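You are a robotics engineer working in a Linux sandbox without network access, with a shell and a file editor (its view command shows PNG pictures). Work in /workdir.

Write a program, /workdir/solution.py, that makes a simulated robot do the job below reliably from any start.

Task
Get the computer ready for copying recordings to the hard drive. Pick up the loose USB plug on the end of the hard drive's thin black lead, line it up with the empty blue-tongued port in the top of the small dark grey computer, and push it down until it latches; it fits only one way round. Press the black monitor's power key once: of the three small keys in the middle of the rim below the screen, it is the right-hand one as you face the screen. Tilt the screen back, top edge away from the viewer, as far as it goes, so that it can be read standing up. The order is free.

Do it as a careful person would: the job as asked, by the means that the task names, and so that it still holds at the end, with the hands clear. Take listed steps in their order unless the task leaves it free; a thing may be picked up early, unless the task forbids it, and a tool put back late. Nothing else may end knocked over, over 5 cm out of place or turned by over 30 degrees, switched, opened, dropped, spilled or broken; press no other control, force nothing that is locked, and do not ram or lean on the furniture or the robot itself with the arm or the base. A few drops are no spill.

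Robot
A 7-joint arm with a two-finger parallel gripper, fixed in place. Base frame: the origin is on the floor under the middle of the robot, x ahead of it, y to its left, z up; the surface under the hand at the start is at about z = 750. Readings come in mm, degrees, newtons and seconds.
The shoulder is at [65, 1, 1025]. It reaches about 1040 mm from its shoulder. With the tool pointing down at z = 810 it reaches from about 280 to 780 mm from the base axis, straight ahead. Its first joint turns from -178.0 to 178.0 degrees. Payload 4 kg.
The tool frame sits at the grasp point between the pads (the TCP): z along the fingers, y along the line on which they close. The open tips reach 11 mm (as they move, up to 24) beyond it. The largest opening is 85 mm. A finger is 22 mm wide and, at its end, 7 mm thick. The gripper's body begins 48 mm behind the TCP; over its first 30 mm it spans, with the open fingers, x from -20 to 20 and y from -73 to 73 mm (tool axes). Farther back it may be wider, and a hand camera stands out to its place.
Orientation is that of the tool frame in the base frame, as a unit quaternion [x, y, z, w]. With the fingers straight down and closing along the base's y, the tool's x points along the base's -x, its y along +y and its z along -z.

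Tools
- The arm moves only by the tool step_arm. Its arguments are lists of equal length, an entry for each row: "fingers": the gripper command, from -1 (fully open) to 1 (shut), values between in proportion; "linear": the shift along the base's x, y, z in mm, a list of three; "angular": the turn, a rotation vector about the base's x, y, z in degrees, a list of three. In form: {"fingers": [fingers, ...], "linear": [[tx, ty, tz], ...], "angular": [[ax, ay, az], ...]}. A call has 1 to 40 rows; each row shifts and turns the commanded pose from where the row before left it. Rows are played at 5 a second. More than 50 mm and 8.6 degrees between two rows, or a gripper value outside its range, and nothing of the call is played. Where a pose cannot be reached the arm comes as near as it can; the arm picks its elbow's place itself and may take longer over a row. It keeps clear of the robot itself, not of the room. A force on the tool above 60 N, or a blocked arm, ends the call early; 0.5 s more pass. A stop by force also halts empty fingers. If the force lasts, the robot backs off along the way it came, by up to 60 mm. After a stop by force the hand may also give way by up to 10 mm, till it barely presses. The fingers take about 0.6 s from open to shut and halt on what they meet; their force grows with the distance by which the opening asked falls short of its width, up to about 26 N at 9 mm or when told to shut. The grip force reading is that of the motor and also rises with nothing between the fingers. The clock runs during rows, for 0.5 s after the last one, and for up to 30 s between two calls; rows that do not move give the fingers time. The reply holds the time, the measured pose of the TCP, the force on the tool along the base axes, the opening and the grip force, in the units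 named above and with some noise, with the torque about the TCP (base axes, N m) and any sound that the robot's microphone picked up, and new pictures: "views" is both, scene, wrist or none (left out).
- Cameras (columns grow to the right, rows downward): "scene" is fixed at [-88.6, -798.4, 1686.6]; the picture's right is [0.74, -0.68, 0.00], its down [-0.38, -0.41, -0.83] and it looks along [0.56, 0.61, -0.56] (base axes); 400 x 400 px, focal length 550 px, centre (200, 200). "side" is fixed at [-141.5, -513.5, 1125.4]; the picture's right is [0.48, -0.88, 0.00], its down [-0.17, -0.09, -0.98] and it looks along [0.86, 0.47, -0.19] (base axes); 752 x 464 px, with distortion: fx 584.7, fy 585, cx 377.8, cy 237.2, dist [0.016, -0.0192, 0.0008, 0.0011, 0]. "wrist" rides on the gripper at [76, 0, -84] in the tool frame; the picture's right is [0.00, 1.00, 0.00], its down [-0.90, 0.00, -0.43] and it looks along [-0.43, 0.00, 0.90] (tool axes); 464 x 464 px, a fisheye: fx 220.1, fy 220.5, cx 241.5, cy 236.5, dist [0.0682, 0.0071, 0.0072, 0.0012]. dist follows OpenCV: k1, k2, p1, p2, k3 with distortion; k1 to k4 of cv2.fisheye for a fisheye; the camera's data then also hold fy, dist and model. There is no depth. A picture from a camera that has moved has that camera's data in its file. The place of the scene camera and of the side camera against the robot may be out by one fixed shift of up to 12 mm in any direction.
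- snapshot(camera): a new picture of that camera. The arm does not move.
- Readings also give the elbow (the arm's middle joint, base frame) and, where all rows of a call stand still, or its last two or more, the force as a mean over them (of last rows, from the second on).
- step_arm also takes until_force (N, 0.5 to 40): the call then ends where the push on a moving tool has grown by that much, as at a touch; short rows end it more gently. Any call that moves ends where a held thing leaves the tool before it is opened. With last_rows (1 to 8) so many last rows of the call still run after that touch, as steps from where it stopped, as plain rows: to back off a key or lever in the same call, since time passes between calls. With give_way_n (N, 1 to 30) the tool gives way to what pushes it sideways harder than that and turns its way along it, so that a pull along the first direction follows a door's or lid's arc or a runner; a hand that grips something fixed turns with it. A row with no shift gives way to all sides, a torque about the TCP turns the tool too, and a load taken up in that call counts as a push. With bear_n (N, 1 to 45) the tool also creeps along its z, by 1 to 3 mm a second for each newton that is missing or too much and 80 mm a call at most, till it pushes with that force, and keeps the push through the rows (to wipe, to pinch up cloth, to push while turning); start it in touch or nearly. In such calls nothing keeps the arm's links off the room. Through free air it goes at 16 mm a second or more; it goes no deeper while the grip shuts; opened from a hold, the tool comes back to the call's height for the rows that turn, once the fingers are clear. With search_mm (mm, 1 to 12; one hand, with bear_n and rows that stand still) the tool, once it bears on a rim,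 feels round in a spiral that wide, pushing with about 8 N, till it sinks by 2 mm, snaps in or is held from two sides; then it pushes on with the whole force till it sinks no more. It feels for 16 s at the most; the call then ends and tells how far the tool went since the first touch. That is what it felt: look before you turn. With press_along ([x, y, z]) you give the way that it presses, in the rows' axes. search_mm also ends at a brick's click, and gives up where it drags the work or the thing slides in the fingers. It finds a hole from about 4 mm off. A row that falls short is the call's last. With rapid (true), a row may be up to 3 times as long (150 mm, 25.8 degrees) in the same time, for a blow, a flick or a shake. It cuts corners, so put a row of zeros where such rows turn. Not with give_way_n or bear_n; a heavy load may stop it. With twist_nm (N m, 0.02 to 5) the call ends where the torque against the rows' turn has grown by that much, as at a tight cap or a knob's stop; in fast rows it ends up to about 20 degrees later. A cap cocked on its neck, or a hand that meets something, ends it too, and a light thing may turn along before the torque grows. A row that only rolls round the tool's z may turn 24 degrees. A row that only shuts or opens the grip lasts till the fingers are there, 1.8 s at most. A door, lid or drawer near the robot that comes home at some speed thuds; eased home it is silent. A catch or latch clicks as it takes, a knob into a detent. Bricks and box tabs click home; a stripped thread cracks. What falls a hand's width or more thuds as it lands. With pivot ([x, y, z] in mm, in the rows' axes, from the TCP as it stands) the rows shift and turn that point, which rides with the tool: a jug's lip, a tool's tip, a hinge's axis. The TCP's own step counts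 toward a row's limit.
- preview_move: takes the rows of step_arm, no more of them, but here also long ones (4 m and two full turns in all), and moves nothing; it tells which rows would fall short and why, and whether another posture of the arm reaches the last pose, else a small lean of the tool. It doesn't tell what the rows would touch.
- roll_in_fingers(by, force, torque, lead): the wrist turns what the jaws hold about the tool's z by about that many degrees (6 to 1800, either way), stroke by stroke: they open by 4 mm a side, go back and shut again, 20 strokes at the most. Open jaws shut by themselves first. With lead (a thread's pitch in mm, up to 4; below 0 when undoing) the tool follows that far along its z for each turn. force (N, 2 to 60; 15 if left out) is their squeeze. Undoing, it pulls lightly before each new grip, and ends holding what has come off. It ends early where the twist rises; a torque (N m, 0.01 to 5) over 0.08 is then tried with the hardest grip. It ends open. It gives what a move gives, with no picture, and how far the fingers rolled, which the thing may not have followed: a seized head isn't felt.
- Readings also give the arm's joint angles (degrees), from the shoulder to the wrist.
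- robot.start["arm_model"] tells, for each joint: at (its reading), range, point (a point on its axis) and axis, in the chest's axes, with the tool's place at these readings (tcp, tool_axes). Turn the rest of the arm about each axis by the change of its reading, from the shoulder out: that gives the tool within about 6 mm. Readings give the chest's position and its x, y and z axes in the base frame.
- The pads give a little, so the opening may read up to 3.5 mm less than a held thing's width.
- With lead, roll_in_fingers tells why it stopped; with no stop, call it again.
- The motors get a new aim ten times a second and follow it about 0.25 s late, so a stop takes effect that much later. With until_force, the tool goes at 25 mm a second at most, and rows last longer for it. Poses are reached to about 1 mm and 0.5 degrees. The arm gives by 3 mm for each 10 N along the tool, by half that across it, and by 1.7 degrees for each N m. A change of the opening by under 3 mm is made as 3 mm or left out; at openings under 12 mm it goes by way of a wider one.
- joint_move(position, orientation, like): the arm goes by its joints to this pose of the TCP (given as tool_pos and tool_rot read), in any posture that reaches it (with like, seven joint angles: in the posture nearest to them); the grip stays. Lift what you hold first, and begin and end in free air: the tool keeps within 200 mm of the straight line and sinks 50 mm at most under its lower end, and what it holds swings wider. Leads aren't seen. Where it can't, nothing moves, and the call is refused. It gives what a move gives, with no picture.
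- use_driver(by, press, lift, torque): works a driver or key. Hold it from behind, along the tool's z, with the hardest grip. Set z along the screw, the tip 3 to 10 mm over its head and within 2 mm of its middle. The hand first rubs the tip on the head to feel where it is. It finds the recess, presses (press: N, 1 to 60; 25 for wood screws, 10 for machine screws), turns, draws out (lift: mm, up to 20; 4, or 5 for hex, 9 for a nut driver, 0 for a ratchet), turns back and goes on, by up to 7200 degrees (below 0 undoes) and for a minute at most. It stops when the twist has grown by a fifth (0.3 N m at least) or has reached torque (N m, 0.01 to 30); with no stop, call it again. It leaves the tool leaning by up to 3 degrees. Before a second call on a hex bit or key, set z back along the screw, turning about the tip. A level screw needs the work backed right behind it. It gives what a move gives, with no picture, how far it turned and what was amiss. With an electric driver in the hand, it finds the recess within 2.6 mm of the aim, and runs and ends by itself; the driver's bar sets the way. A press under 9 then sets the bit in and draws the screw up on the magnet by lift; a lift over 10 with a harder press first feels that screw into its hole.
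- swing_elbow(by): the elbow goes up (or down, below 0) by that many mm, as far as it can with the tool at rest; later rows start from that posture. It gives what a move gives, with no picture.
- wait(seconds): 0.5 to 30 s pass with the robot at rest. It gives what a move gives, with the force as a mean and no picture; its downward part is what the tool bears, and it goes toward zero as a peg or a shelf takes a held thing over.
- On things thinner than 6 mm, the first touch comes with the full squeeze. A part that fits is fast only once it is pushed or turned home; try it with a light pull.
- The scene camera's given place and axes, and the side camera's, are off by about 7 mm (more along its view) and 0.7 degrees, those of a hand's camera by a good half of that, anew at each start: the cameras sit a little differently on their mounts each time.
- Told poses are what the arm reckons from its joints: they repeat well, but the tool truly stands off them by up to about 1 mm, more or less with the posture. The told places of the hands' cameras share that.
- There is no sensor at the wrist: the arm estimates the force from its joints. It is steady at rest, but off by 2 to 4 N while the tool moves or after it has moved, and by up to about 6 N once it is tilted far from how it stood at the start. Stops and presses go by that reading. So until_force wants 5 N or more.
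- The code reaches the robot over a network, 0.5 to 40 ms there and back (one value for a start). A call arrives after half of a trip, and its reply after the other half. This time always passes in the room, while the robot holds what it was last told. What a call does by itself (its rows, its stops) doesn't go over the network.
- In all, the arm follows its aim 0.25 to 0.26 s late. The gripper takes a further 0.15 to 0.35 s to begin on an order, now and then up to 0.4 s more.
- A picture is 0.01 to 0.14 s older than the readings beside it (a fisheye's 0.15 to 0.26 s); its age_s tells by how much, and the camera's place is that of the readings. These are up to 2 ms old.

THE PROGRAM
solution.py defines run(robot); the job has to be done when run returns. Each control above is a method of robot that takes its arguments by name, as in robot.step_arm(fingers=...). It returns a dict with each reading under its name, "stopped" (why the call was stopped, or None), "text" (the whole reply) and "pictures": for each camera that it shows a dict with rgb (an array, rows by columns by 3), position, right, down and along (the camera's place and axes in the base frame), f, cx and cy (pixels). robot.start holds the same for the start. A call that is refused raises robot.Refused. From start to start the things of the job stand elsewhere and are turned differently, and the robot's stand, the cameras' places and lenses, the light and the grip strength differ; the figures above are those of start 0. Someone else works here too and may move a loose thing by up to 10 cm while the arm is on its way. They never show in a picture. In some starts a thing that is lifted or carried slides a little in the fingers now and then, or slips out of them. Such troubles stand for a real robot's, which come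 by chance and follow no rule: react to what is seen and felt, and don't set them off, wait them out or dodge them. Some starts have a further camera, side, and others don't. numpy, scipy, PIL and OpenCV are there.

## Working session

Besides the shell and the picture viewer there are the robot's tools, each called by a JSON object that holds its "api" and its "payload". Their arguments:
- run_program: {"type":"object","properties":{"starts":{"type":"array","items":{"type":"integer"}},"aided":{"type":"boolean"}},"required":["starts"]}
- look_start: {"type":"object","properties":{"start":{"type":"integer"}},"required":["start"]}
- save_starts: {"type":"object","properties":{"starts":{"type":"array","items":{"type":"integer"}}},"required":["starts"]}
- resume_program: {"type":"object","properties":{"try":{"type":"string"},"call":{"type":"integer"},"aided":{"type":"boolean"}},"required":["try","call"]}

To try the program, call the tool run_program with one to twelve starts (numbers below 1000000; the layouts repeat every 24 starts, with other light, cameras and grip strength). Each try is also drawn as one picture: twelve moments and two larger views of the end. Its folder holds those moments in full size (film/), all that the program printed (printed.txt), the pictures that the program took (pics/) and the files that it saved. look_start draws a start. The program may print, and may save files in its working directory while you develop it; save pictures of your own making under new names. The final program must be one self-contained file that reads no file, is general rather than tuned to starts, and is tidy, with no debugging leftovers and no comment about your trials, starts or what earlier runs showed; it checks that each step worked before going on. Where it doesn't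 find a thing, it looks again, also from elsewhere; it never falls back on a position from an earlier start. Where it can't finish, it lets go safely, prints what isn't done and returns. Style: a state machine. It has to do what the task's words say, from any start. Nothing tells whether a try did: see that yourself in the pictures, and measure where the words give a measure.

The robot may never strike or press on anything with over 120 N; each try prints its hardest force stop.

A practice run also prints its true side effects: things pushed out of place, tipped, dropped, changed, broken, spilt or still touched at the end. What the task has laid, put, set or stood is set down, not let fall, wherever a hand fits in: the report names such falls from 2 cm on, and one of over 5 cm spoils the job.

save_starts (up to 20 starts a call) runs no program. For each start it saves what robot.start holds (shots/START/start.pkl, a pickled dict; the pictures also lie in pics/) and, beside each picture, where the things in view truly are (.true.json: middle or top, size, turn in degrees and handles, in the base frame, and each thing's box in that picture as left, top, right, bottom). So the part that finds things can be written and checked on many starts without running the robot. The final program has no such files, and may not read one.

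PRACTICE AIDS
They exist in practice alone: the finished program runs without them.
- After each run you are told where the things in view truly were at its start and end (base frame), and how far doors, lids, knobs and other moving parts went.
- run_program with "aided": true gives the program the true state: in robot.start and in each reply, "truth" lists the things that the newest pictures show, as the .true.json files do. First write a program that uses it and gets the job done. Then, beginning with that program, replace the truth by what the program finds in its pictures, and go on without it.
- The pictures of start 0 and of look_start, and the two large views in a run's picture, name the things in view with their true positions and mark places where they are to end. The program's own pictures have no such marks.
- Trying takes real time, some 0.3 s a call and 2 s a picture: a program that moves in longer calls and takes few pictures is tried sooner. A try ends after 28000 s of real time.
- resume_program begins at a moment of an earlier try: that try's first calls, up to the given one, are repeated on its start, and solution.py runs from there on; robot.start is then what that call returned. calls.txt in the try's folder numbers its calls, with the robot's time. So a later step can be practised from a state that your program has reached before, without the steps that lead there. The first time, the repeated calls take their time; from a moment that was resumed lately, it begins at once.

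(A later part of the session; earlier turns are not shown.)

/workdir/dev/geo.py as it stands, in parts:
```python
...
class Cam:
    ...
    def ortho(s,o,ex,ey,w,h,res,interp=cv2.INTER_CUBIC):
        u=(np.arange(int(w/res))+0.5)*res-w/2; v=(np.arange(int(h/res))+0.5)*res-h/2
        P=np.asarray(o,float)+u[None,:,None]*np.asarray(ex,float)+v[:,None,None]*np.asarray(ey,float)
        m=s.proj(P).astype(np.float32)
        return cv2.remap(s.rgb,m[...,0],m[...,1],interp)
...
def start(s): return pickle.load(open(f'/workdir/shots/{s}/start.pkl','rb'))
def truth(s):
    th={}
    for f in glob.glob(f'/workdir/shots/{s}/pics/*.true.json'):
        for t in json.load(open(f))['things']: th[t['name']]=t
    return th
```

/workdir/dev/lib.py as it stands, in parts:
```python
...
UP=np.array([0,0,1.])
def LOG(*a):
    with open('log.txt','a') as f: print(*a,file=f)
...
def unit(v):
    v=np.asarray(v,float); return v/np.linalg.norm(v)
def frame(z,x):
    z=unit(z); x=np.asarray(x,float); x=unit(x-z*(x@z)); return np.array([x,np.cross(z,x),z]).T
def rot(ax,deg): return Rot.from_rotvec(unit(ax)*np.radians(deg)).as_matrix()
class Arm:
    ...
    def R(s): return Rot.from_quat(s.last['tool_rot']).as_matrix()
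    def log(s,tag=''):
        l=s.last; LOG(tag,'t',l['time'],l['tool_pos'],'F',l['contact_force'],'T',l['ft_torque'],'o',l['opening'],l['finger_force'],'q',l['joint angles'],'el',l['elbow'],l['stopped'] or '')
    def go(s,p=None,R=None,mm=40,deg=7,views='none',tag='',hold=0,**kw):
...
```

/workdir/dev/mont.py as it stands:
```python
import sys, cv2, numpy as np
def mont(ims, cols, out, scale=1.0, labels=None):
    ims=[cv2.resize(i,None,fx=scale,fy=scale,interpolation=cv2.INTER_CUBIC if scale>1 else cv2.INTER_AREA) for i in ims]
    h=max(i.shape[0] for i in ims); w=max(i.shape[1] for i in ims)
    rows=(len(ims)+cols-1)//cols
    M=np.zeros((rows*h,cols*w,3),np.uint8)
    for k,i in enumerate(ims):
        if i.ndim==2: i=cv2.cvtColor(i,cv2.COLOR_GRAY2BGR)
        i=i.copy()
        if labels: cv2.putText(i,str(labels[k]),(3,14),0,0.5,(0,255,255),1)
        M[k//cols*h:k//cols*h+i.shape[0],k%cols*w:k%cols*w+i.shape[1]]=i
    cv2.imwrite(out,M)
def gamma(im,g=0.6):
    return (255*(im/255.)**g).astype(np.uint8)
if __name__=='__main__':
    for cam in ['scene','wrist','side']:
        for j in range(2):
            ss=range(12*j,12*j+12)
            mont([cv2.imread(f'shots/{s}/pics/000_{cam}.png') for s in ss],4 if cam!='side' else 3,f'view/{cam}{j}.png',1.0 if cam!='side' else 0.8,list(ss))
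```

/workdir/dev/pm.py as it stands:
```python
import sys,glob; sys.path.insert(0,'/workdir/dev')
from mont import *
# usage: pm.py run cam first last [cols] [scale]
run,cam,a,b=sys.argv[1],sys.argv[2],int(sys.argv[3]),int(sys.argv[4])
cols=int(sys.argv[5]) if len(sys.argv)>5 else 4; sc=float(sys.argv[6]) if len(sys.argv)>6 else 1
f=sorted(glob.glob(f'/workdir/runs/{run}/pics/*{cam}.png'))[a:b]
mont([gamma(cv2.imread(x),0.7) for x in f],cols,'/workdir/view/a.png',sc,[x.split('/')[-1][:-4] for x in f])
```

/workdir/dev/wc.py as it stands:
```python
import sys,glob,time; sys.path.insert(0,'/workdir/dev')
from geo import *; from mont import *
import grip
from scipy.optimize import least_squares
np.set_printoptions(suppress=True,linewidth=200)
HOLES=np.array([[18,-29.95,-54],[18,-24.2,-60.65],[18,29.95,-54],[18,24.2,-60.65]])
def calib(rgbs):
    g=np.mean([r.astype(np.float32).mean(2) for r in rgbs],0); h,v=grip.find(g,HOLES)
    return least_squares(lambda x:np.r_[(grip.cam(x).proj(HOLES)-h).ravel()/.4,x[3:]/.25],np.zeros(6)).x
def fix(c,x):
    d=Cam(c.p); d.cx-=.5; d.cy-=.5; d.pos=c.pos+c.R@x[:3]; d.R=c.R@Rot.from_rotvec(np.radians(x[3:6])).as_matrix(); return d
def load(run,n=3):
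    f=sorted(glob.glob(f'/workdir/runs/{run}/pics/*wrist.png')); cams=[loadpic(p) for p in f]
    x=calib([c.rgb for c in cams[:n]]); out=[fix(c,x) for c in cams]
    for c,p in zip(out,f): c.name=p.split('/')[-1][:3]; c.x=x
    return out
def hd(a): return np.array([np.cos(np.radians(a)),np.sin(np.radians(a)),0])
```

View /workdir/view/a.png

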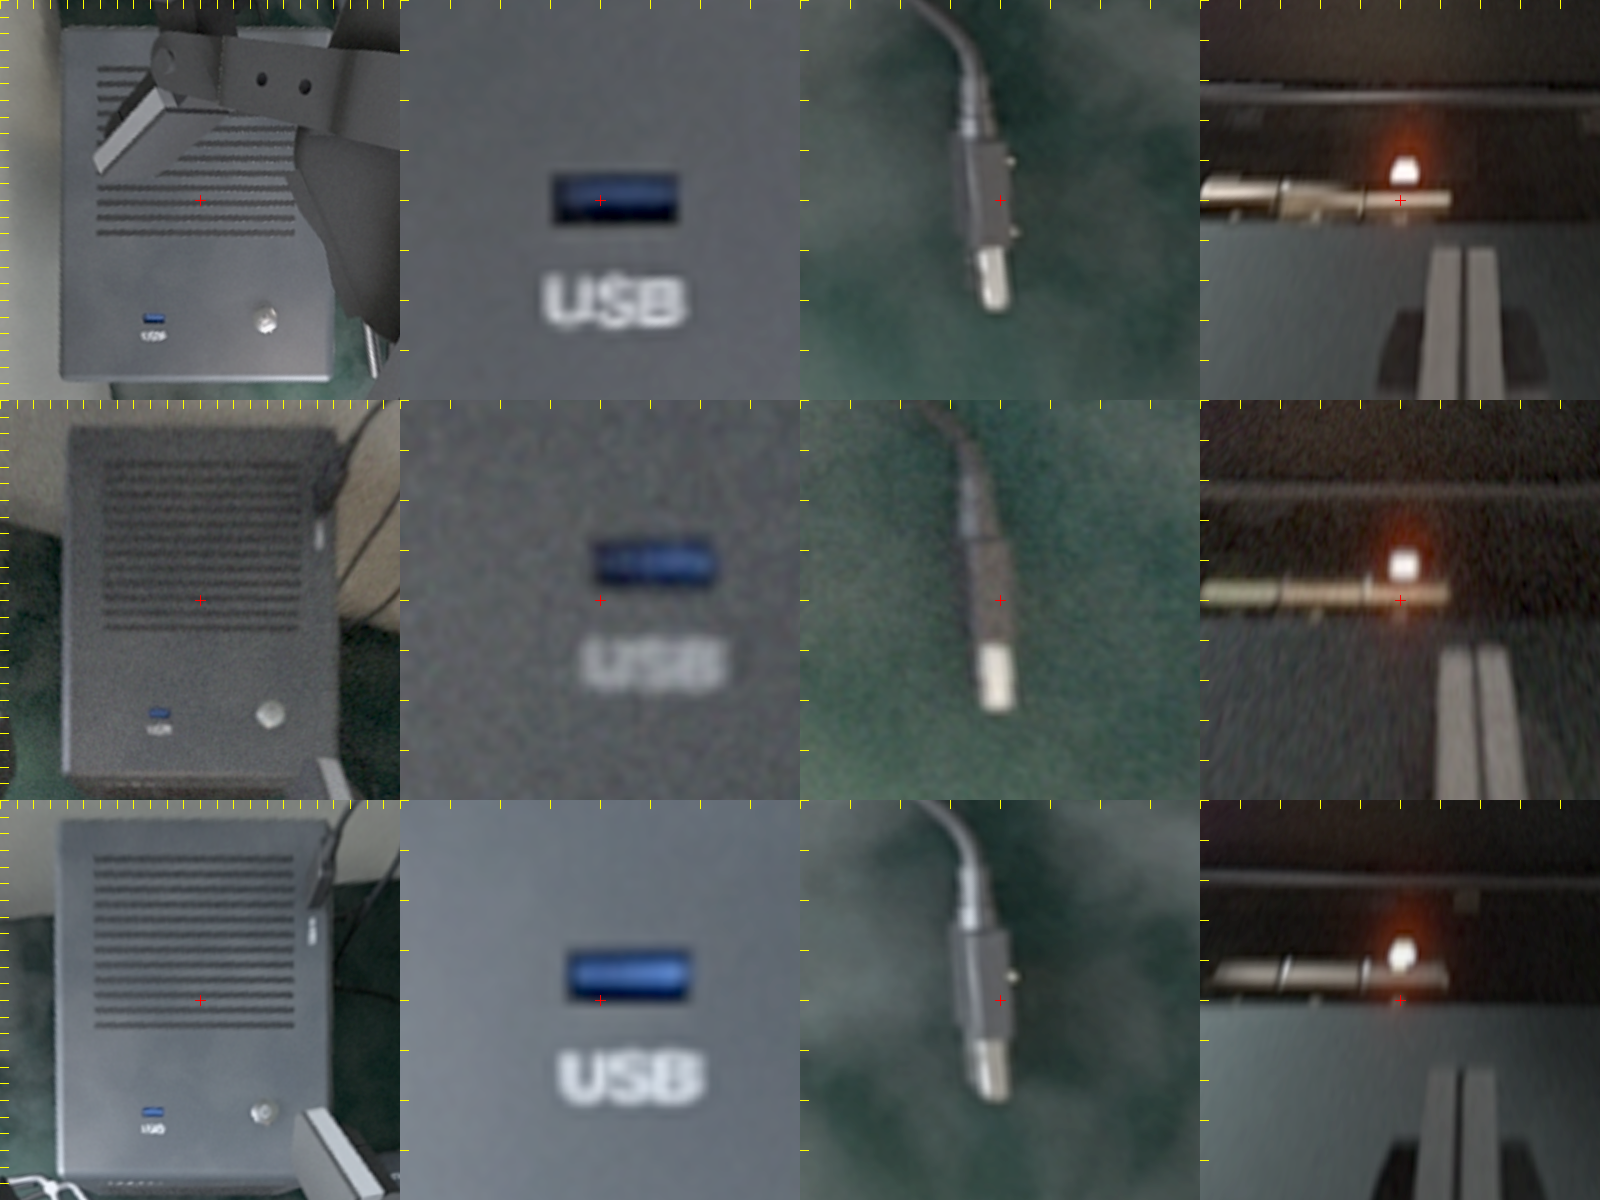

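```bash
cd /workdir; cat >> dev/wc.py <<'E'
def peak(c,P,ex,ey,fn,w=16,res=.25):
    im=c.ortho(P,ex,ey,w,w,res).astype(np.float32); v=cv2.GaussianBlur(fn(im),(0,0),2); v=np.maximum(v-(np.median(v)+v.max())/2,0); n=v.shape[0]
    g=(np.arange(n)+.5)*res-w/2; return P+ex*(v.sum(0)@g)/v.sum()+ey*(v.sum(1)@g)/v.sum()
def tri(cs,Ps):
    A=np.zeros((3,3));b=np.zeros(3)
    for c,P in zip(cs,Ps):
        d=P-c.pos; L=np.linalg.norm(d); d/=L; M=(np.eye(3)-np.outer(d,d))/L**2; A+=M;b+=M@c.pos
    return np.linalg.solve(A,b)
E
python3 - <<'E'
import sys; sys.path.insert(0,'/workdir/dev')
from wc import *
for s in(0,17,23):
    C=load(f'004_start{s}'); T=truth(s); c=T['small computer']; ex=hd(c['yaw']); ey=hd(c['yaw']+90); o=np.array(c['centre'])+[0,0,65]; B=np.array([ex,ey,[0,0,1]])
    print(s,C[0].x.round(2))
    cs=C[3:7]
    for nm,q,fn,w in(('port',-27*ex-68*ey,lambda i:i[...,2]-i[...,0],30),('button',42*ex-70*ey,lambda i:i.mean(2),30)):
        Ps=[peak(k,o+q,ex,ey,fn,w) for k in cs]; print(nm,[(B@(P-o))[:2].round(1).tolist() for P in Ps],'cam',[(B@(k.pos-o)).round().tolist() for k in cs] if nm=='port' else '',(B@(tri(cs[:3],Ps[:3])-o)).round(1),(B@(tri(cs,Ps)-o)).round(1))
    m=T['monitor screen']; r=np.array(m['axis']); r/=np.linalg.norm(r); n=np.cross([0,0,1],r); key=np.array(T.get('monitor power key',truth(0)['monitor power key'])['centre']); B=np.array([r,n,[0,0,1]])
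    cs=C[9:12]; Ps=[peak(k,key+[0,0,7],r,B[2],lambda i:i.mean(2),16) for k in cs]; print('led',[(B@(P-key)).round(1).tolist() for P in Ps],(B@(tri(cs,Ps)-key)).round(1))
    p=np.array(T['hard drive plug']['centre']); a=T['hard drive plug']['yaw']-33; B=np.array([hd(a),hd(a+90),[0,0,1]])
    cs=[C[2],C[7],C[8]]; Ps=[peak(k,p+[0,0,6]-16*B[0],B[0],B[1],lambda i:i.mean(2),24) for k in cs]; print('shell',[(B@(P-p)).round(1).tolist() for P in Ps],(B@(tri(cs,Ps)-p)).round(1))
E
```

```text
0 [ 0.9   0.23 -6.88  0.   -0.03 -0.08]
port [[-28.7, -70.0], [-25.6, -71.8], [-27.0, -70.6], [-27.5, -69.3]] cam [[316.0, 138.0, 459.0], [321.0, -10.0, 389.0], [42.0, -38.0, 248.0], [19.0, -69.0, 169.0]] [-27.4 -70.9  -1.1] [-27.1 -69.8   0.6]
button [[41.0, -75.0], [44.0, -76.8], [40.5, -76.5], [32.8, -58.3]] cam  [ 40.4 -77.1  -3.8] [ 36.1 -65.2   7.5]
led [[-0.8, 0.0, 6.7], [0.2, -0.0, 6.7], [0.9, -0.0, 7.1]] [0.2 1.9 4.2]
shell [[-14.5, 0.6, 6.0], [-14.8, 2.7, 6.0], [-16.1, 1.2, 6.0]] [-15.9   1.2   5.1]
17 [-4.52 -0.8   2.68  0.01  0.13  0.18]
port [[-24.1, -71.5], [-25.4, -69.5], [-24.6, -68.0], [-22.6, -66.2]] cam [[-2.0, -355.0, 450.0], [-128.0, -274.0, 383.0], [-45.0, -141.0, 240.0], [-34.0, -113.0, 163.0]] [-24.  -66.   -7.2] [-22.5 -63.4 -11.7]
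button [[40.5, -72.4], [41.2, -71.7], [40.7, -71.6], [54.9, -60.6]] cam  [ 40.9 -71.6  -0.5] [ 39.2 -72.5  19.9]
led [[1.2, -0.0, 7.3], [1.0, -0.0, 7.2], [0.7, -0.0, 8.5]] [0.6 2.3 4.6]
shell [[-17.3, -2.3, 6.0], [-15.4, -0.2, 6.0], [-15.9, 0.3, 6.0]] [-17.2  -1.6   1.4]
23 [ 2.08 -5.68  1.79  0.01 -0.03  0.01]
port [[-27.4, -65.6], [-29.4, -67.6], [-28.1, -67.2], [-25.7, -67.4]] cam [[63.0, -341.0, 453.0], [-87.0, -321.0, 384.0], [-12.0, -138.0, 244.0], [-27.0, -108.0, 166.0]] [-28.3 -66.5  -1.3] [-26.7 -67.7   1.6]
button [[35.4, -67.9], [35.6, -66.5], [33.2, -68.9], [50.8, -69.6]] cam  [ 33.5 -69.3   2.4] [ 32.7 -78.3  30.7]
led [[-1.4, -0.0, 12.0], [-0.0, 0.0, 10.3], [0.3, 0.0, 12.0]] [-0.7  4.2  5.3]
shell [[-13.3, -0.4, 6.0], [-12.0, 4.0, 6.0], [-14.5, 2.4, 6.0]] [-14.5   1.6   3.4]
```

```bash
cd /workdir; cat > solution.py <<'E'
import sys, pickle; sys.path.insert(0,'/workdir/dev')
from lib import *
def g(mm): return 1-2*mm/85
def run(robot):
    a=Arm(robot)
    T={t['name']:t for t in robot.start['truth']}
    def tr(n='hard drive plug'):
        t={t['name']:t for t in a.last['truth']}; LOG('    TRUTH',t.get(n),{k:t[k].get('centre') for k in t if 'external' in k}); return t.get(n)
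    def txt(): LOG('    TEXT',[l for l in a.last['text'].split('\n') if l.split(':')[0] not in('time','tool_pos','tool_rot','contact_force','ft_torque','opening','finger_force','joint angles','elbow','chest position','chest axes')])
    pl=np.array(T['hard drive plug']['centre']); cc=T['small computer']; c=np.array(cc['centre'])
    ex=hd(cc['yaw']); ey=hd(cc['yaw']+90); port=c+65*UP-27.2*ex-69.5*ey
    h=max([-ex,ey],key=lambda v:v@unit(port-[60,0,port[2]])); flat=h@ey>.5
    p=a.p; p[2]=1240; a.go(p,views='wrist')
    t=hd(185.5); R=frame(-UP,t)
    a.last=robot.joint_move(position=[380,-60,1240],orientation=Rot.from_matrix(R).as_quat().tolist(),like=[-10,0,0,80,0,90,-165]); a.log('jm')
    a.go([400,-100,950],R); a.grip=g(35)
    G=pl*[1,1,0]-1*t
    a.go(G+830*UP,R,views='wrist',hold=1)
    a.go(G+777*UP,R,mm=10); a.grip=1; a.go(hold=5,views='wrist',tag='closed'); tr()
    a.go(G+800*UP,R,mm=8,views='wrist'); tr()
    S=np.array([450,0,0.]); t2=hd(190); R2=frame(-UP,t2)
    a.go(S+800*UP,R2,mm=15,views='both'); tr()
    if flat:
        R2=rot(t2,-42)@R2
        a.go(S+800*UP,R2); a.go(S+765*UP,R2,mm=3,until_force=6,views='both'); txt(); tr()
    else:
        a.go(S+777*UP,R2,mm=5)
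    a.grip=g(35); a.go(hold=4,views='wrist'); tr()
    a.go(a.p-60*R2[:,2],views='wrist',mm=10); q=tr(); robot.snapshot(camera='side')
    a.go([430,0,950],frame(-UP,t2))
    a.go(None,rot(UP,90)@a.R); a.go(None,rot(UP,89)@a.R,views='wrist',hold=1); q=tr()
    if flat: return
    b=np.radians(68); t=t2; z=np.cos(b)*t-np.sin(b)*UP; x=-np.cos(b)*UP-np.sin(b)*t; R=frame(z,x)
    tip=np.array(q['centre'])*[1,1,0]+23*t
    corner=tip-34*t+751.2*UP; G=corner-R@[11,0,24.5]
    a.go(G-60*z,R,views='wrist',hold=1); tr()
    a.go(G,R,mm=8,views='wrist'); a.grip=1; a.go(hold=5,views='wrist',tag='closed'); tr(); robot.snapshot(camera='side')
    TIP=a.R.T@(tip+757.5*UP-a.p); LOG('TIP',TIP)
    a.go(a.p+80*UP,mm=15,views='wrist'); tr()
    Ri=frame(-np.cos(b)*UP+np.sin(b)*h,np.cos(b)*h+np.sin(b)*UP)
    a.go(np.array([620,port[1]*.6,960]),Ri,mm=15,deg=5,views='both'); tr()
    a.go(port+20*UP-Ri@TIP,Ri,mm=12,views='both',hold=1); tr(); robot.snapshot(camera='side')
    a.go(port+3*UP-Ri@TIP,Ri,mm=5,views='wrist',hold=1); tr()
    a.go(port-12*UP-Ri@TIP,Ri,mm=1,until_force=8,views='wrist'); txt(); tr()
    a.go(hold=10,bear_n=20,search_mm=4,press_along=[0,0,-1],views='both'); txt(); tr()
E
```

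```text
(no output)
```

{"api": "run_program", "payload": {"starts": [0], "aided": true}}

```text
start 0: the program ran to its end; ended at 82 s after 26 calls; force stops 0; side effects: computer is still touched; picture: runs/006_start0/film.png
truly, at the start (base frame, mm): hard drive plug middle [442.0, -159.0, 757.0], turned 33.0 degrees; small computer middle [878.0, 175.0, 815.0], turned 172.0 degrees; monitor power key middle [621.0, -348.0, 820.0], slid to -0.0 (shut 0.0, open 1.0); monitor screen middle [636.0, -334.0, 962.0], turned to 0.0 degrees (shut -15.0, open 4.0)
truly, at the end (base frame, mm): hard drive plug middle [408.0, 0.0, 757.0], turned -69.0 degrees; small computer middle [878.0, 175.0, 815.0], turned 172.0 degrees; monitor power key middle [621.0, -348.0, 820.0], slid to -0.0 (shut 0.0, open 1.0); monitor screen middle [636.0, -334.0, 962.0], turned to 0.0 degrees (shut -15.0, open 4.0); video plug middle [799.0, 125.0, 895.0], turned 172.0 degrees; stubby screwdriver middle [925.0, 370.0, 766.0], turned -65.0 degrees; ukulele capo middle [732.0, 292.0, 755.0], turned -90.0 degrees; capo lever middle [739.0, 265.0, 755.0], turned to 0.0 degrees (shut 0.0, open -24.0); wax tin lid middle [785.0, 435.0, 768.0], turned -90.0 degrees; wax tin middle [785.0, 435.0, 760.0], turned -90.0 degrees; computer cord middle [913.0, -10.0, 796.0]; computer plug middle [1018.0, -60.0, 880.0], turned -90.0 degrees; wiping sponge middle [900.0, 570.0, 766.0]; external hard drive middle [690.0, -25.0, 758.0], turned -90.0 degrees; polishing sponge middle [785.0, 560.0, 764.0]; monitor video lead middle [732.0, -83.0, 787.0]
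truly, parts that move: monitor power key slides from 0 (shut) to 1 (open) mm: -0 at the start, -0 to -0 on the way, -0 at the end; monitor screen turns from -15 (shut) to 4 (open) degrees: 0 at the start, 0 to 0 on the way, 0 at the end; pliers handle turns from 0 (shut) to 62 (open) degrees: -0 at the start, -0 to -0 on the way, -0 at the end; tuner display turns from -150 (shut) to 150 (open) degrees: -0 at the start, -0 to -0 on the way, -0 at the end; tuner power button slides from 0 (shut) to 1 (open) mm: -0 at the start, -0 to -0 on the way, -0 at the end; mahogany ukulele c string tuning peg turns from 0 (shut) to 360 (open) degrees: -0 at the start, -0 to -0 on the way, -0 at the end; mahogany ukulele g string tuning peg turns from 0 (shut) to 360 (open) degrees: -0 at the start, -0 to -0 on the way, -0 at the end; monitor dimmer key slides from 0 (shut) to 1 (open) mm: -0 at the start, -0 to -0 on the way, -0 at the end
```

```bash
cd /workdir; cat > dev/lg.sh <<'E'
sed -e "s/'name': 'hard drive plug', //; s/'size': \[15.0, 8.0, 46.0\], //; s/ el \[.*\]//" /workdir/runs/$1/log.txt | grep -v '^    err' | cut -c1-${2:-210}
E
sh dev/lg.sh 006_start0; python3 dev/pm.py 006_start0 wrist 2 14 4 0.9
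```

```text
 t 0.9 [375.6, -25.3, 1240.5] F [1.3, -0.6, -0.5] T [0.07, 0.34, 0.08] o 85.2 0.1 q [110.0, -25.4, 71.6, 69.4, 26.9, 116.1, 152.4] 
jm t 17.5 [380.8, -59.8, 1239.7] F [0.5, 2.3, -0.7] T [-0.38, 0.16, 0.03] o 85.2 0.0 q [-2.7, 3.9, 9.1, 66.7, -0.6, 109.5, -162.9] 
 t 19.6 [398.8, -99.9, 949.7] F [-1.5, -0.2, -0.5] T [0.06, -0.12, 0.3] o 85.2 0.0 q [-12.0, 12.8, 5.6, 111.3, -1.4, 56.2, -156.2] 
 t 21.1 [443.2, -159.5, 830.1] F [0.2, -1.9, -1.1] T [0.3, 0.15, 0.15] o 35.7 0.1 q [-18.0, 31.1, 6.6, 110.4, -5.5, 38.7, -146.5] 
 t 22.8 [443.5, -158.4, 777.3] F [0.7, -0.7, 1.1] T [0.05, 0.25, 0.2] o 35.7 0.1 q [-19.4, 37.4, 4.6, 112.5, -5.6, 30.0, -146.6] 
closed t 24.9 [443.4, -158.4, 777.2] F [0.3, -0.7, 1.0] T [0.02, 0.19, 0.15] o 8.1 25.6 q [-19.4, 37.4, 4.7, 112.6, -5.6, 30.0, -146.5] 
    TRUTH {'centre': [442.0, -158.0, 758.0], 'yaw': -120.0, 'tilt': 90, 'foot_top_z': [750.0, 765.0]} {}
 t 26.1 [442.9, -159.2, 800.2] F [-0.3, -1.3, -0.5] T [0.28, 0.08, -0.02] o 8.1 25.4 q [-19.1, 34.7, 5.3, 111.4, -5.6, 34.3, -146.4] 
    TRUTH {'centre': [441.0, -158.0, 781.0], 'yaw': -54.0, 'tilt': 90, 'foot_top_z': [773.0, 788.0]} {}
 t 28.8 [449.5, -0.1, 800.0] F [0.6, 0.2, -0.9] T [0.06, 0.11, 0.14] o 8.1 26.1 q [8.1, 32.8, 11.5, 116.5, -12.1, 31.8, -158.3] 
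    TRUTH {'centre': [448.0, 0.0, 780.0], 'yaw': 47.0, 'tilt': 91, 'foot_top_z': [772.0, 789.0]} {'external hard drive': [690.0, -25.0, 758.0]}
 t 30.3 [450.3, 0.5, 777.4] F [0.0, 0.6, 2.1] T [0.08, -0.04, 0.23] o 8.1 25.4 q [7.2, 35.8, 10.4, 117.2, -13.3, 28.1, -156.8] 
 t 32.4 [450.3, 0.5, 777.4] F [-0.1, 0.6, 1.2] T [0.07, -0.03, 0.23] o 35.1 0.1 q [7.2, 35.8, 10.4, 117.2, -13.3, 28.1, -156.8] 
    TRUTH {'centre': [437.0, 1.0, 757.0], 'yaw': 77.0, 'tilt': 90, 'foot_top_z': [750.0, 765.0]} {'external hard drive': [690.0, -25.0, 758.0]}
 t 34.1 [449.6, 0.0, 837.6] F [-0.6, -2.2, -0.9] T [0.36, 0.04, -0.12] o 35.1 0.1 q [9.9, 28.2, 14.0, 114.8, -11.0, 38.2, -158.8] 
    TRUTH {'centre': [432.0, 1.0, 757.0], 'yaw': -145.0, 'tilt': 90, 'foot_top_z': [750.0, 765.0]} {'external hard drive': [690.0, -25.0, 758.0]}
 t 35.4 [430.5, 0.5, 950.4] F [1.2, 0.3, -0.8] T [-0.01, 0.22, -0.02] o 35.1 0.1 q [14.5, 14.9, 18.1, 108.8, -5.3, 57.1, -163.7] 
 t 38.5 [430.4, 0.2, 949.5] F [-2.2, -1.5, -1.3] T [0.24, -0.18, 0.05] o 35.1 0.0 q [-0.3, 14.6, -0.1, 108.8, -0.1, 56.2, -79.7] 
 t 41.8 [430.6, 0.1, 949.9] F [-0.1, -1.0, 0.3] T [0.16, 0.03, 0.11] o 35.1 0.1 q [-12.9, 15.6, -15.4, 108.1, 4.2, 56.7, 5.2] 
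    TRUTH {'centre': [432.0, 1.0, 757.0], 'yaw': -145.0, 'tilt': 90, 'foot_top_z': [750.0, 765.0]} {'external hard drive': [690.0, -25.0, 758.0]}
 t 43.4 [463.6, 7.4, 832.7] F [-1.4, 1.2, -1.0] T [-0.27, -0.05, 0.24] o 35.1 0.2 q [-3.8, 43.9, -11.2, 89.0, 9.9, 70.2, -1.5] 
    TRUTH {'centre': [432.0, 1.0, 757.0], 'yaw': -145.0, 'tilt': 90, 'foot_top_z': [750.0, 765.0]} {'external hard drive': [690.0, -25.0, 758.0]}
 t 45.5 [441.6, 1.7, 778.5] F [0.1, 0.7, 0.4] T [-0.12, -0.05, 0.23] o 35.1 0.3 q [-4.7, 47.4, -11.6, 95.6, 12.3, 60.6, -3.1] 
closed t 47.8 [441.8, 2.4, 779.4] F [0.9, 0.6, -1.2] T [-0.03, 0.25, 0.08] o 0.0 19.0 q [-4.8, 47.3, -11.8, 95.7, 12.2, 60.5, -2.9] stopped in row 6: the held thing left the tool; the commanded pose is now the 
    TRUTH {'centre': [411.0, -4.0, 760.0], 'yaw': -88.0, 'tilt': 101, 'foot_top_z': [748.0, 773.0]} {'external hard drive': [690.0, -25.0, 758.0]}
TIP [-22.30024744  -0.42430627  32.62304716]
 t 49.5 [441.9, 2.3, 859.9] F [-0.7, 0.9, -0.6] T [-0.16, 0.0, 0.2] o 0.0 18.5 q [-5.6, 39.2, -12.9, 92.9, 10.2, 71.0, -1.1] 
    TRUTH {'centre': [408.0, 0.0, 757.0], 'yaw': -69.0, 'tilt': 90, 'foot_top_z': [750.0, 765.0]} {'external hard drive': [690.0, -25.0, 758.0]}
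 t 54.4 [620.7, 145.4, 960.5] F [-0.2, -1.0, 2.2] T [0.38, 0.65, 0.14] o 0.0 18.8 q [81.3, 60.5, 77.4, 129.5, 14.1, -30.2, -73.2] 
    TRUTH {'centre': [408.0, 0.0, 757.0], 'yaw': -69.0, 'tilt': 90, 'foot_top_z': [750.0, 765.0]} {'external hard drive': [690.0, -25.0, 758.0]}
 t 60.1 [893.3, 242.0, 932.4] F [0.1, 1.0, 1.0] T [0.15, 0.61, -0.01] o 0.0 18.5 q [50.4, 69.4, 55.3, 67.8, 17.7, 3.4, -74.8] 
    TRUTH {'centre': [408.0, 0.0, 757.0], 'yaw': -69.0, 'tilt': 90, 'foot_top_z': [750.0, 765.0]} {'external hard drive': [690.0, -25.0, 758.0]}
 t 61.6 [892.6, 243.3, 915.6] F [1.0, -0.4, 1.6] T [0.22, 0.58, 0.27] o 0.0 18.7 q [51.0, 71.6, 56.6, 68.0, 16.5, 2.4, -75.9] 
    TRUTH {'centre': [408.0, 0.0, 757.0], 'yaw': -69.0, 'tilt': 90, 'foot_top_z': [750.0, 765.0]} {'external hard drive': [690.0, -25.0, 758.0]}
 t 65.2 [892.8, 243.4, 901.2] F [1.0, -0.9, -1.2] T [0.29, 0.4, 0.35] o 0.0 18.7 q [51.6, 74.0, 58.3, 67.8, 15.1, 2.2, -77.1] 
    TEXT ["joints allow a turn about the tool's z of: [180.0, -310.0]"]
    TRUTH {'centre': [408.0, 0.0, 757.0], 'yaw': -69.0, 'tilt': 90, 'foot_top_z': [750.0, 765.0]} {'external hard drive': [690.0, -25.0, 758.0]}
 t 82.5 [889.3, 241.1, 899.4] F [3.9, -2.1, 6.5] T [0.4, 0.1, 0.39] o 0.0 18.4 q [52.7, 75.0, 60.3, 69.4, 13.3, 0.3, -77.5] 
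    TEXT ['mean force: [2.5, -2.09, 6.72]', "joints allow a turn about the tool's z of: [280.0, -360.0]", 'the tool went since the first touch: [-3.3, -1.9, -0.1]']
    TRUTH {'centre': [408.0, 0.0, 757.0], 'yaw': -69.0, 'tilt': 90, 'foot_top_z': [750.0, 765.0]} {'external hard drive': [690.0, -25.0, 758.0]}
```

View /workdir/view/a.png

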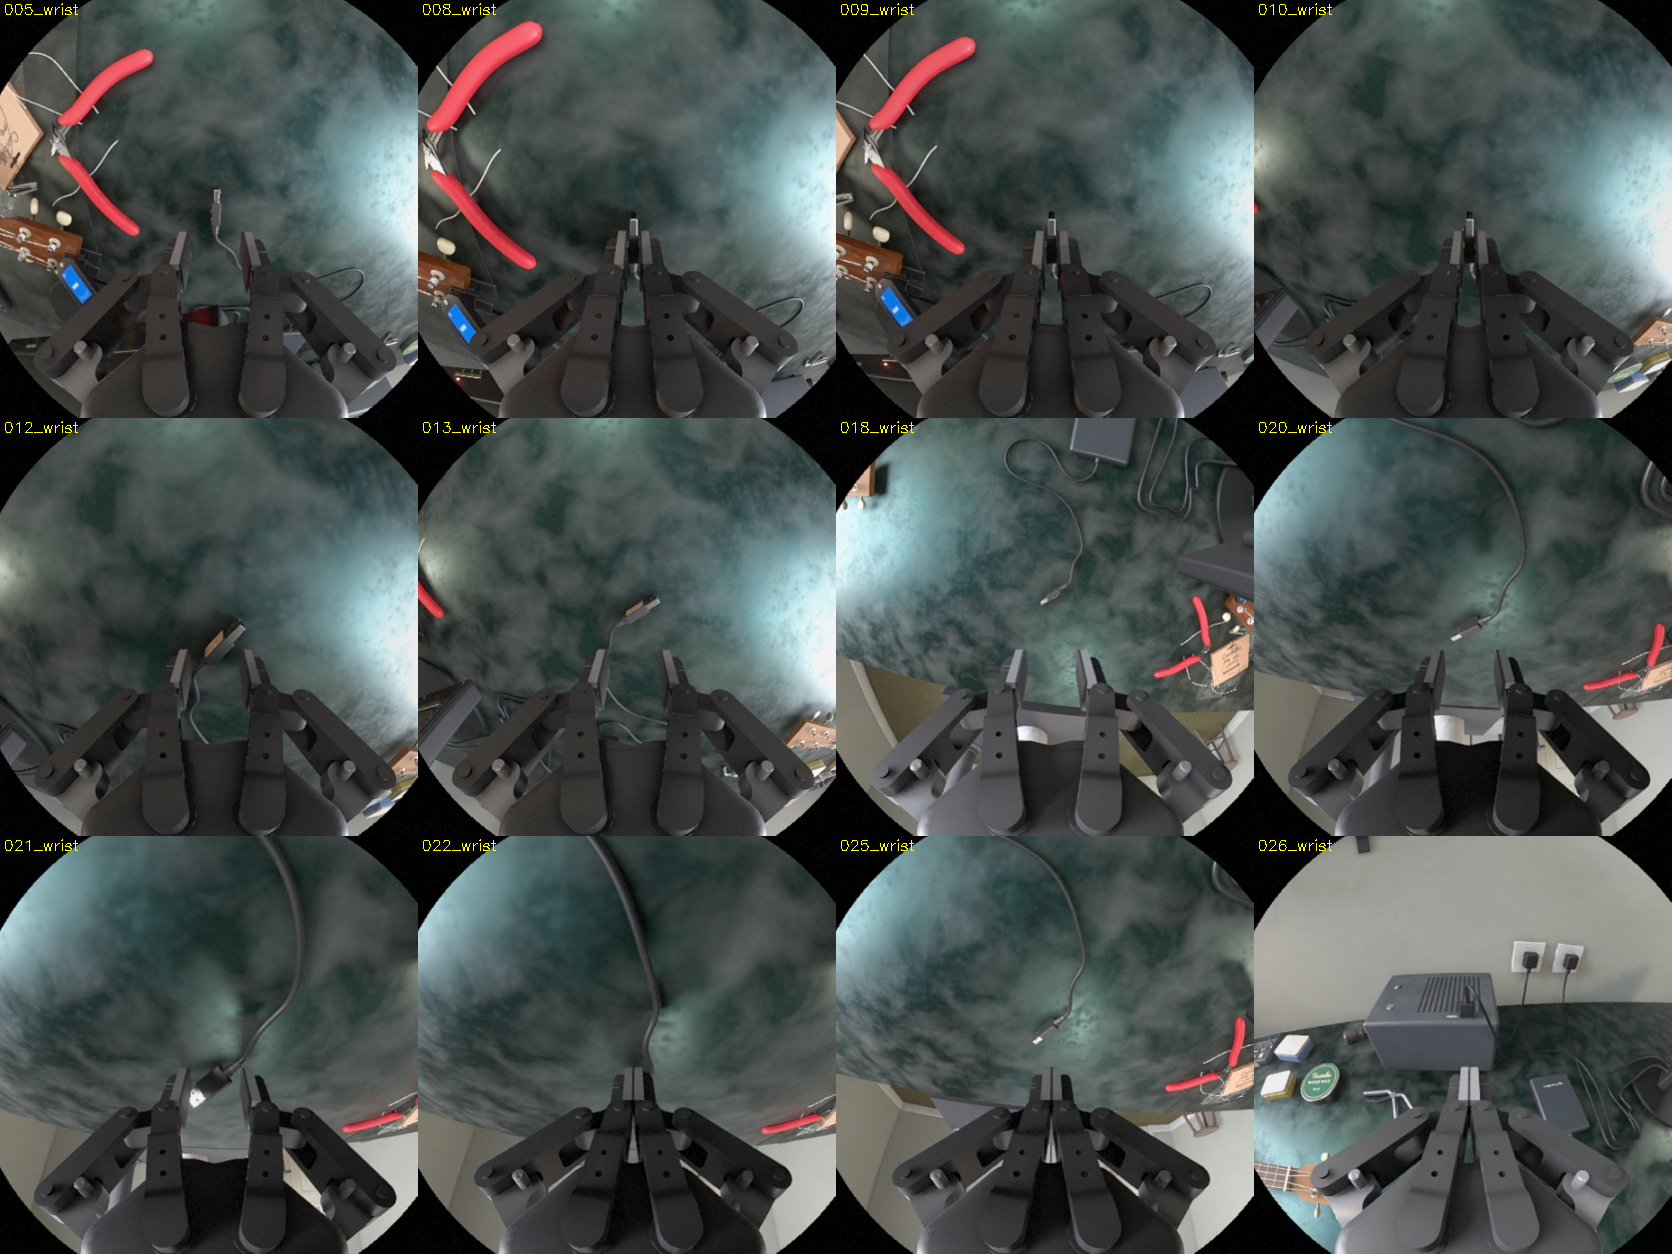

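```bash
cd /workdir; ls; ls dev runs; cat solution.py; cat dev/lib.py
```

```text
dev
pics
runs
shots
solution.py
start0
view
dev:
__pycache__
cal.py
cal2.py
cal3.pkl
cal3.py
geo.py
grip.py
grip2.py
grip3.py
kin.py
lg.sh
lib.py
mont.py
pm.py
summ.py
t1.py
wc.py

runs:
003_start0
004_start0
004_start17
004_start23
005_start0
005_start13
005_start3
006_start0
import sys, pickle; sys.path.insert(0,'/workdir/dev')
from lib import *
def g(mm): return 1-2*mm/85
def run(robot):
    a=Arm(robot)
    T={t['name']:t for t in robot.start['truth']}
    def tr(n='hard drive plug'):
        t={t['name']:t for t in a.last['truth']}; LOG('    TRUTH',t.get(n),{k:t[k].get('centre') for k in t if 'external' in k}); return t.get(n)
    def txt(): LOG('    TEXT',[l for l in a.last['text'].split('\n') if l.split(':')[0] not in('time','tool_pos','tool_rot','contact_force','ft_torque','opening','finger_force','joint angles','elbow','chest position','chest axes')])
    pl=np.array(T['hard drive plug']['centre']); cc=T['small computer']; c=np.array(cc['centre'])
    ex=hd(cc['yaw']); ey=hd(cc['yaw']+90); port=c+65*UP-27.2*ex-69.5*ey
    h=max([-ex,ey],key=lambda v:v@unit(port-[60,0,port[2]])); flat=h@ey>.5
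    p=a.p; p[2]=1240; a.go(p,views='wrist')
    t=hd(185.5); R=frame(-UP,t)
    a.last=robot.joint_move(position=[380,-60,1240],orientation=Rot.from_matrix(R).as_quat().tolist(),like=[-10,0,0,80,0,90,-165]); a.log('jm')
    a.go([400,-100,950],R); a.grip=g(35)
    G=pl*[1,1,0]-1*t
    a.go(G+830*UP,R,views='wrist',hold=1)
    a.go(G+777*UP,R,mm=10); a.grip=1; a.go(hold=5,views='wrist',tag='closed'); tr()
    a.go(G+800*UP,R,mm=8,views='wrist'); tr()
    S=np.array([450,0,0.]); t2=hd(190); R2=frame(-UP,t2)
    a.go(S+800*UP,R2,mm=15,views='both'); tr()
    if flat:
        R2=rot(t2,-42)@R2
        a.go(S+800*UP,R2); a.go(S+765*UP,R2,mm=3,until_force=6,views='both'); txt(); tr()
    else:
        a.go(S+777*UP,R2,mm=5)
    a.grip=g(35); a.go(hold=4,views='wrist'); tr()
    a.go(a.p-60*R2[:,2],views='wrist',mm=10); q=tr(); robot.snapshot(camera='side')
    a.go([430,0,950],frame(-UP,t2))
    a.go(None,rot(UP,90)@a.R); a.go(None,rot(UP,89)@a.R,views='wrist',hold=1); q=tr()
    if flat: return
    b=np.radians(68); t=t2; z=np.cos(b)*t-np.sin(b)*UP; x=-np.cos(b)*UP-np.sin(b)*t; R=frame(z,x)
    tip=np.array(q['centre'])*[1,1,0]+23*t
    corner=tip-34*t+751.2*UP; G=corner-R@[11,0,24.5]
    a.go(G-60*z,R,views='wrist',hold=1); tr()
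    a.go(G,R,mm=8,views='wrist'); a.grip=1; a.go(hold=5,views='wrist',tag='closed'); tr(); robot.snapshot(camera='side')
    TIP=a.R.T@(tip+757.5*UP-a.p); LOG('TIP',TIP)
    a.go(a.p+80*UP,mm=15,views='wrist'); tr()
    Ri=frame(-np.cos(b)*UP+np.sin(b)*h,np.cos(b)*h+np.sin(b)*UP)
    a.go(np.array([620,port[1]*.6,960]),Ri,mm=15,deg=5,views='both'); tr()
    a.go(port+20*UP-Ri@TIP,Ri,mm=12,views='both',hold=1); tr(); robot.snapshot(camera='side')
    a.go(port+3*UP-Ri@TIP,Ri,mm=5,views='wrist',hold=1); tr()
    a.go(port-12*UP-Ri@TIP,Ri,mm=1,until_force=8,views='wrist'); txt(); tr()
    a.go(hold=10,bear_n=20,search_mm=4,press_along=[0,0,-1],views='both'); txt(); tr()
import numpy as np
from scipy.spatial.transform import Rotation as Rot
UP=np.array([0,0,1.])
def LOG(*a):
    with open('log.txt','a') as f: print(*a,file=f)
def hd(a): return np.array([np.cos(np.radians(a)),np.sin(np.radians(a)),0])
def lean(az,t): return frame(hd(az)*np.sin(np.radians(t))-UP*np.cos(np.radians(t)),hd(az)*np.cos(np.radians(t))+UP*np.sin(np.radians(t)))
def unit(v):
    v=np.asarray(v,float); return v/np.linalg.norm(v)
def frame(z,x):
    z=unit(z); x=np.asarray(x,float); x=unit(x-z*(x@z)); return np.array([x,np.cross(z,x),z]).T
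def rot(ax,deg): return Rot.from_rotvec(unit(ax)*np.radians(deg)).as_matrix()
class Arm:
    def __init__(s,robot,grip=-1):
        s.r=robot; s.last=robot.start; s.grip=grip; s.n=0
    @property
    def p(s): return np.array(s.last['tool_pos'],float)
    @property
    def R(s): return Rot.from_quat(s.last['tool_rot']).as_matrix()
    def log(s,tag=''):
        l=s.last; LOG(tag,'t',l['time'],l['tool_pos'],'F',l['contact_force'],'T',l['ft_torque'],'o',l['opening'],l['finger_force'],'q',l['joint angles'],'el',l['elbow'],l['stopped'] or '')
    def go(s,p=None,R=None,mm=40,deg=7,views='none',tag='',hold=0,**kw):
        p=s.p if p is None else np.asarray(p,float); R=s.R if R is None else R
        d=p-s.p; w=np.degrees(Rot.from_matrix(R@s.R.T).as_rotvec())
        n=int(max(1,np.ceil(np.linalg.norm(d)/mm),np.ceil(np.linalg.norm(w)/deg)))
        rows=[(d/n,w/n)]*n+[(np.zeros(3),np.zeros(3))]*hold
        while rows:
            k,rows=rows[:40],rows[40:]
            a=dict(kw)
            if not rows and views!='none': a['views']=views
            s.last=s.r.step_arm(fingers=[s.grip]*len(k),linear=[x[0].tolist() for x in k],angular=[x[1].tolist() for x in k],**a)
            if s.last['stopped']: break
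        s.log(tag); LOG('    err',(s.p-p).round(1),np.degrees(Rot.from_matrix(s.R@R.T).as_rotvec()).round(1))
        return s.last
    def snap(s,cam='wrist'):
        return s.r.snapshot(camera=cam)
```

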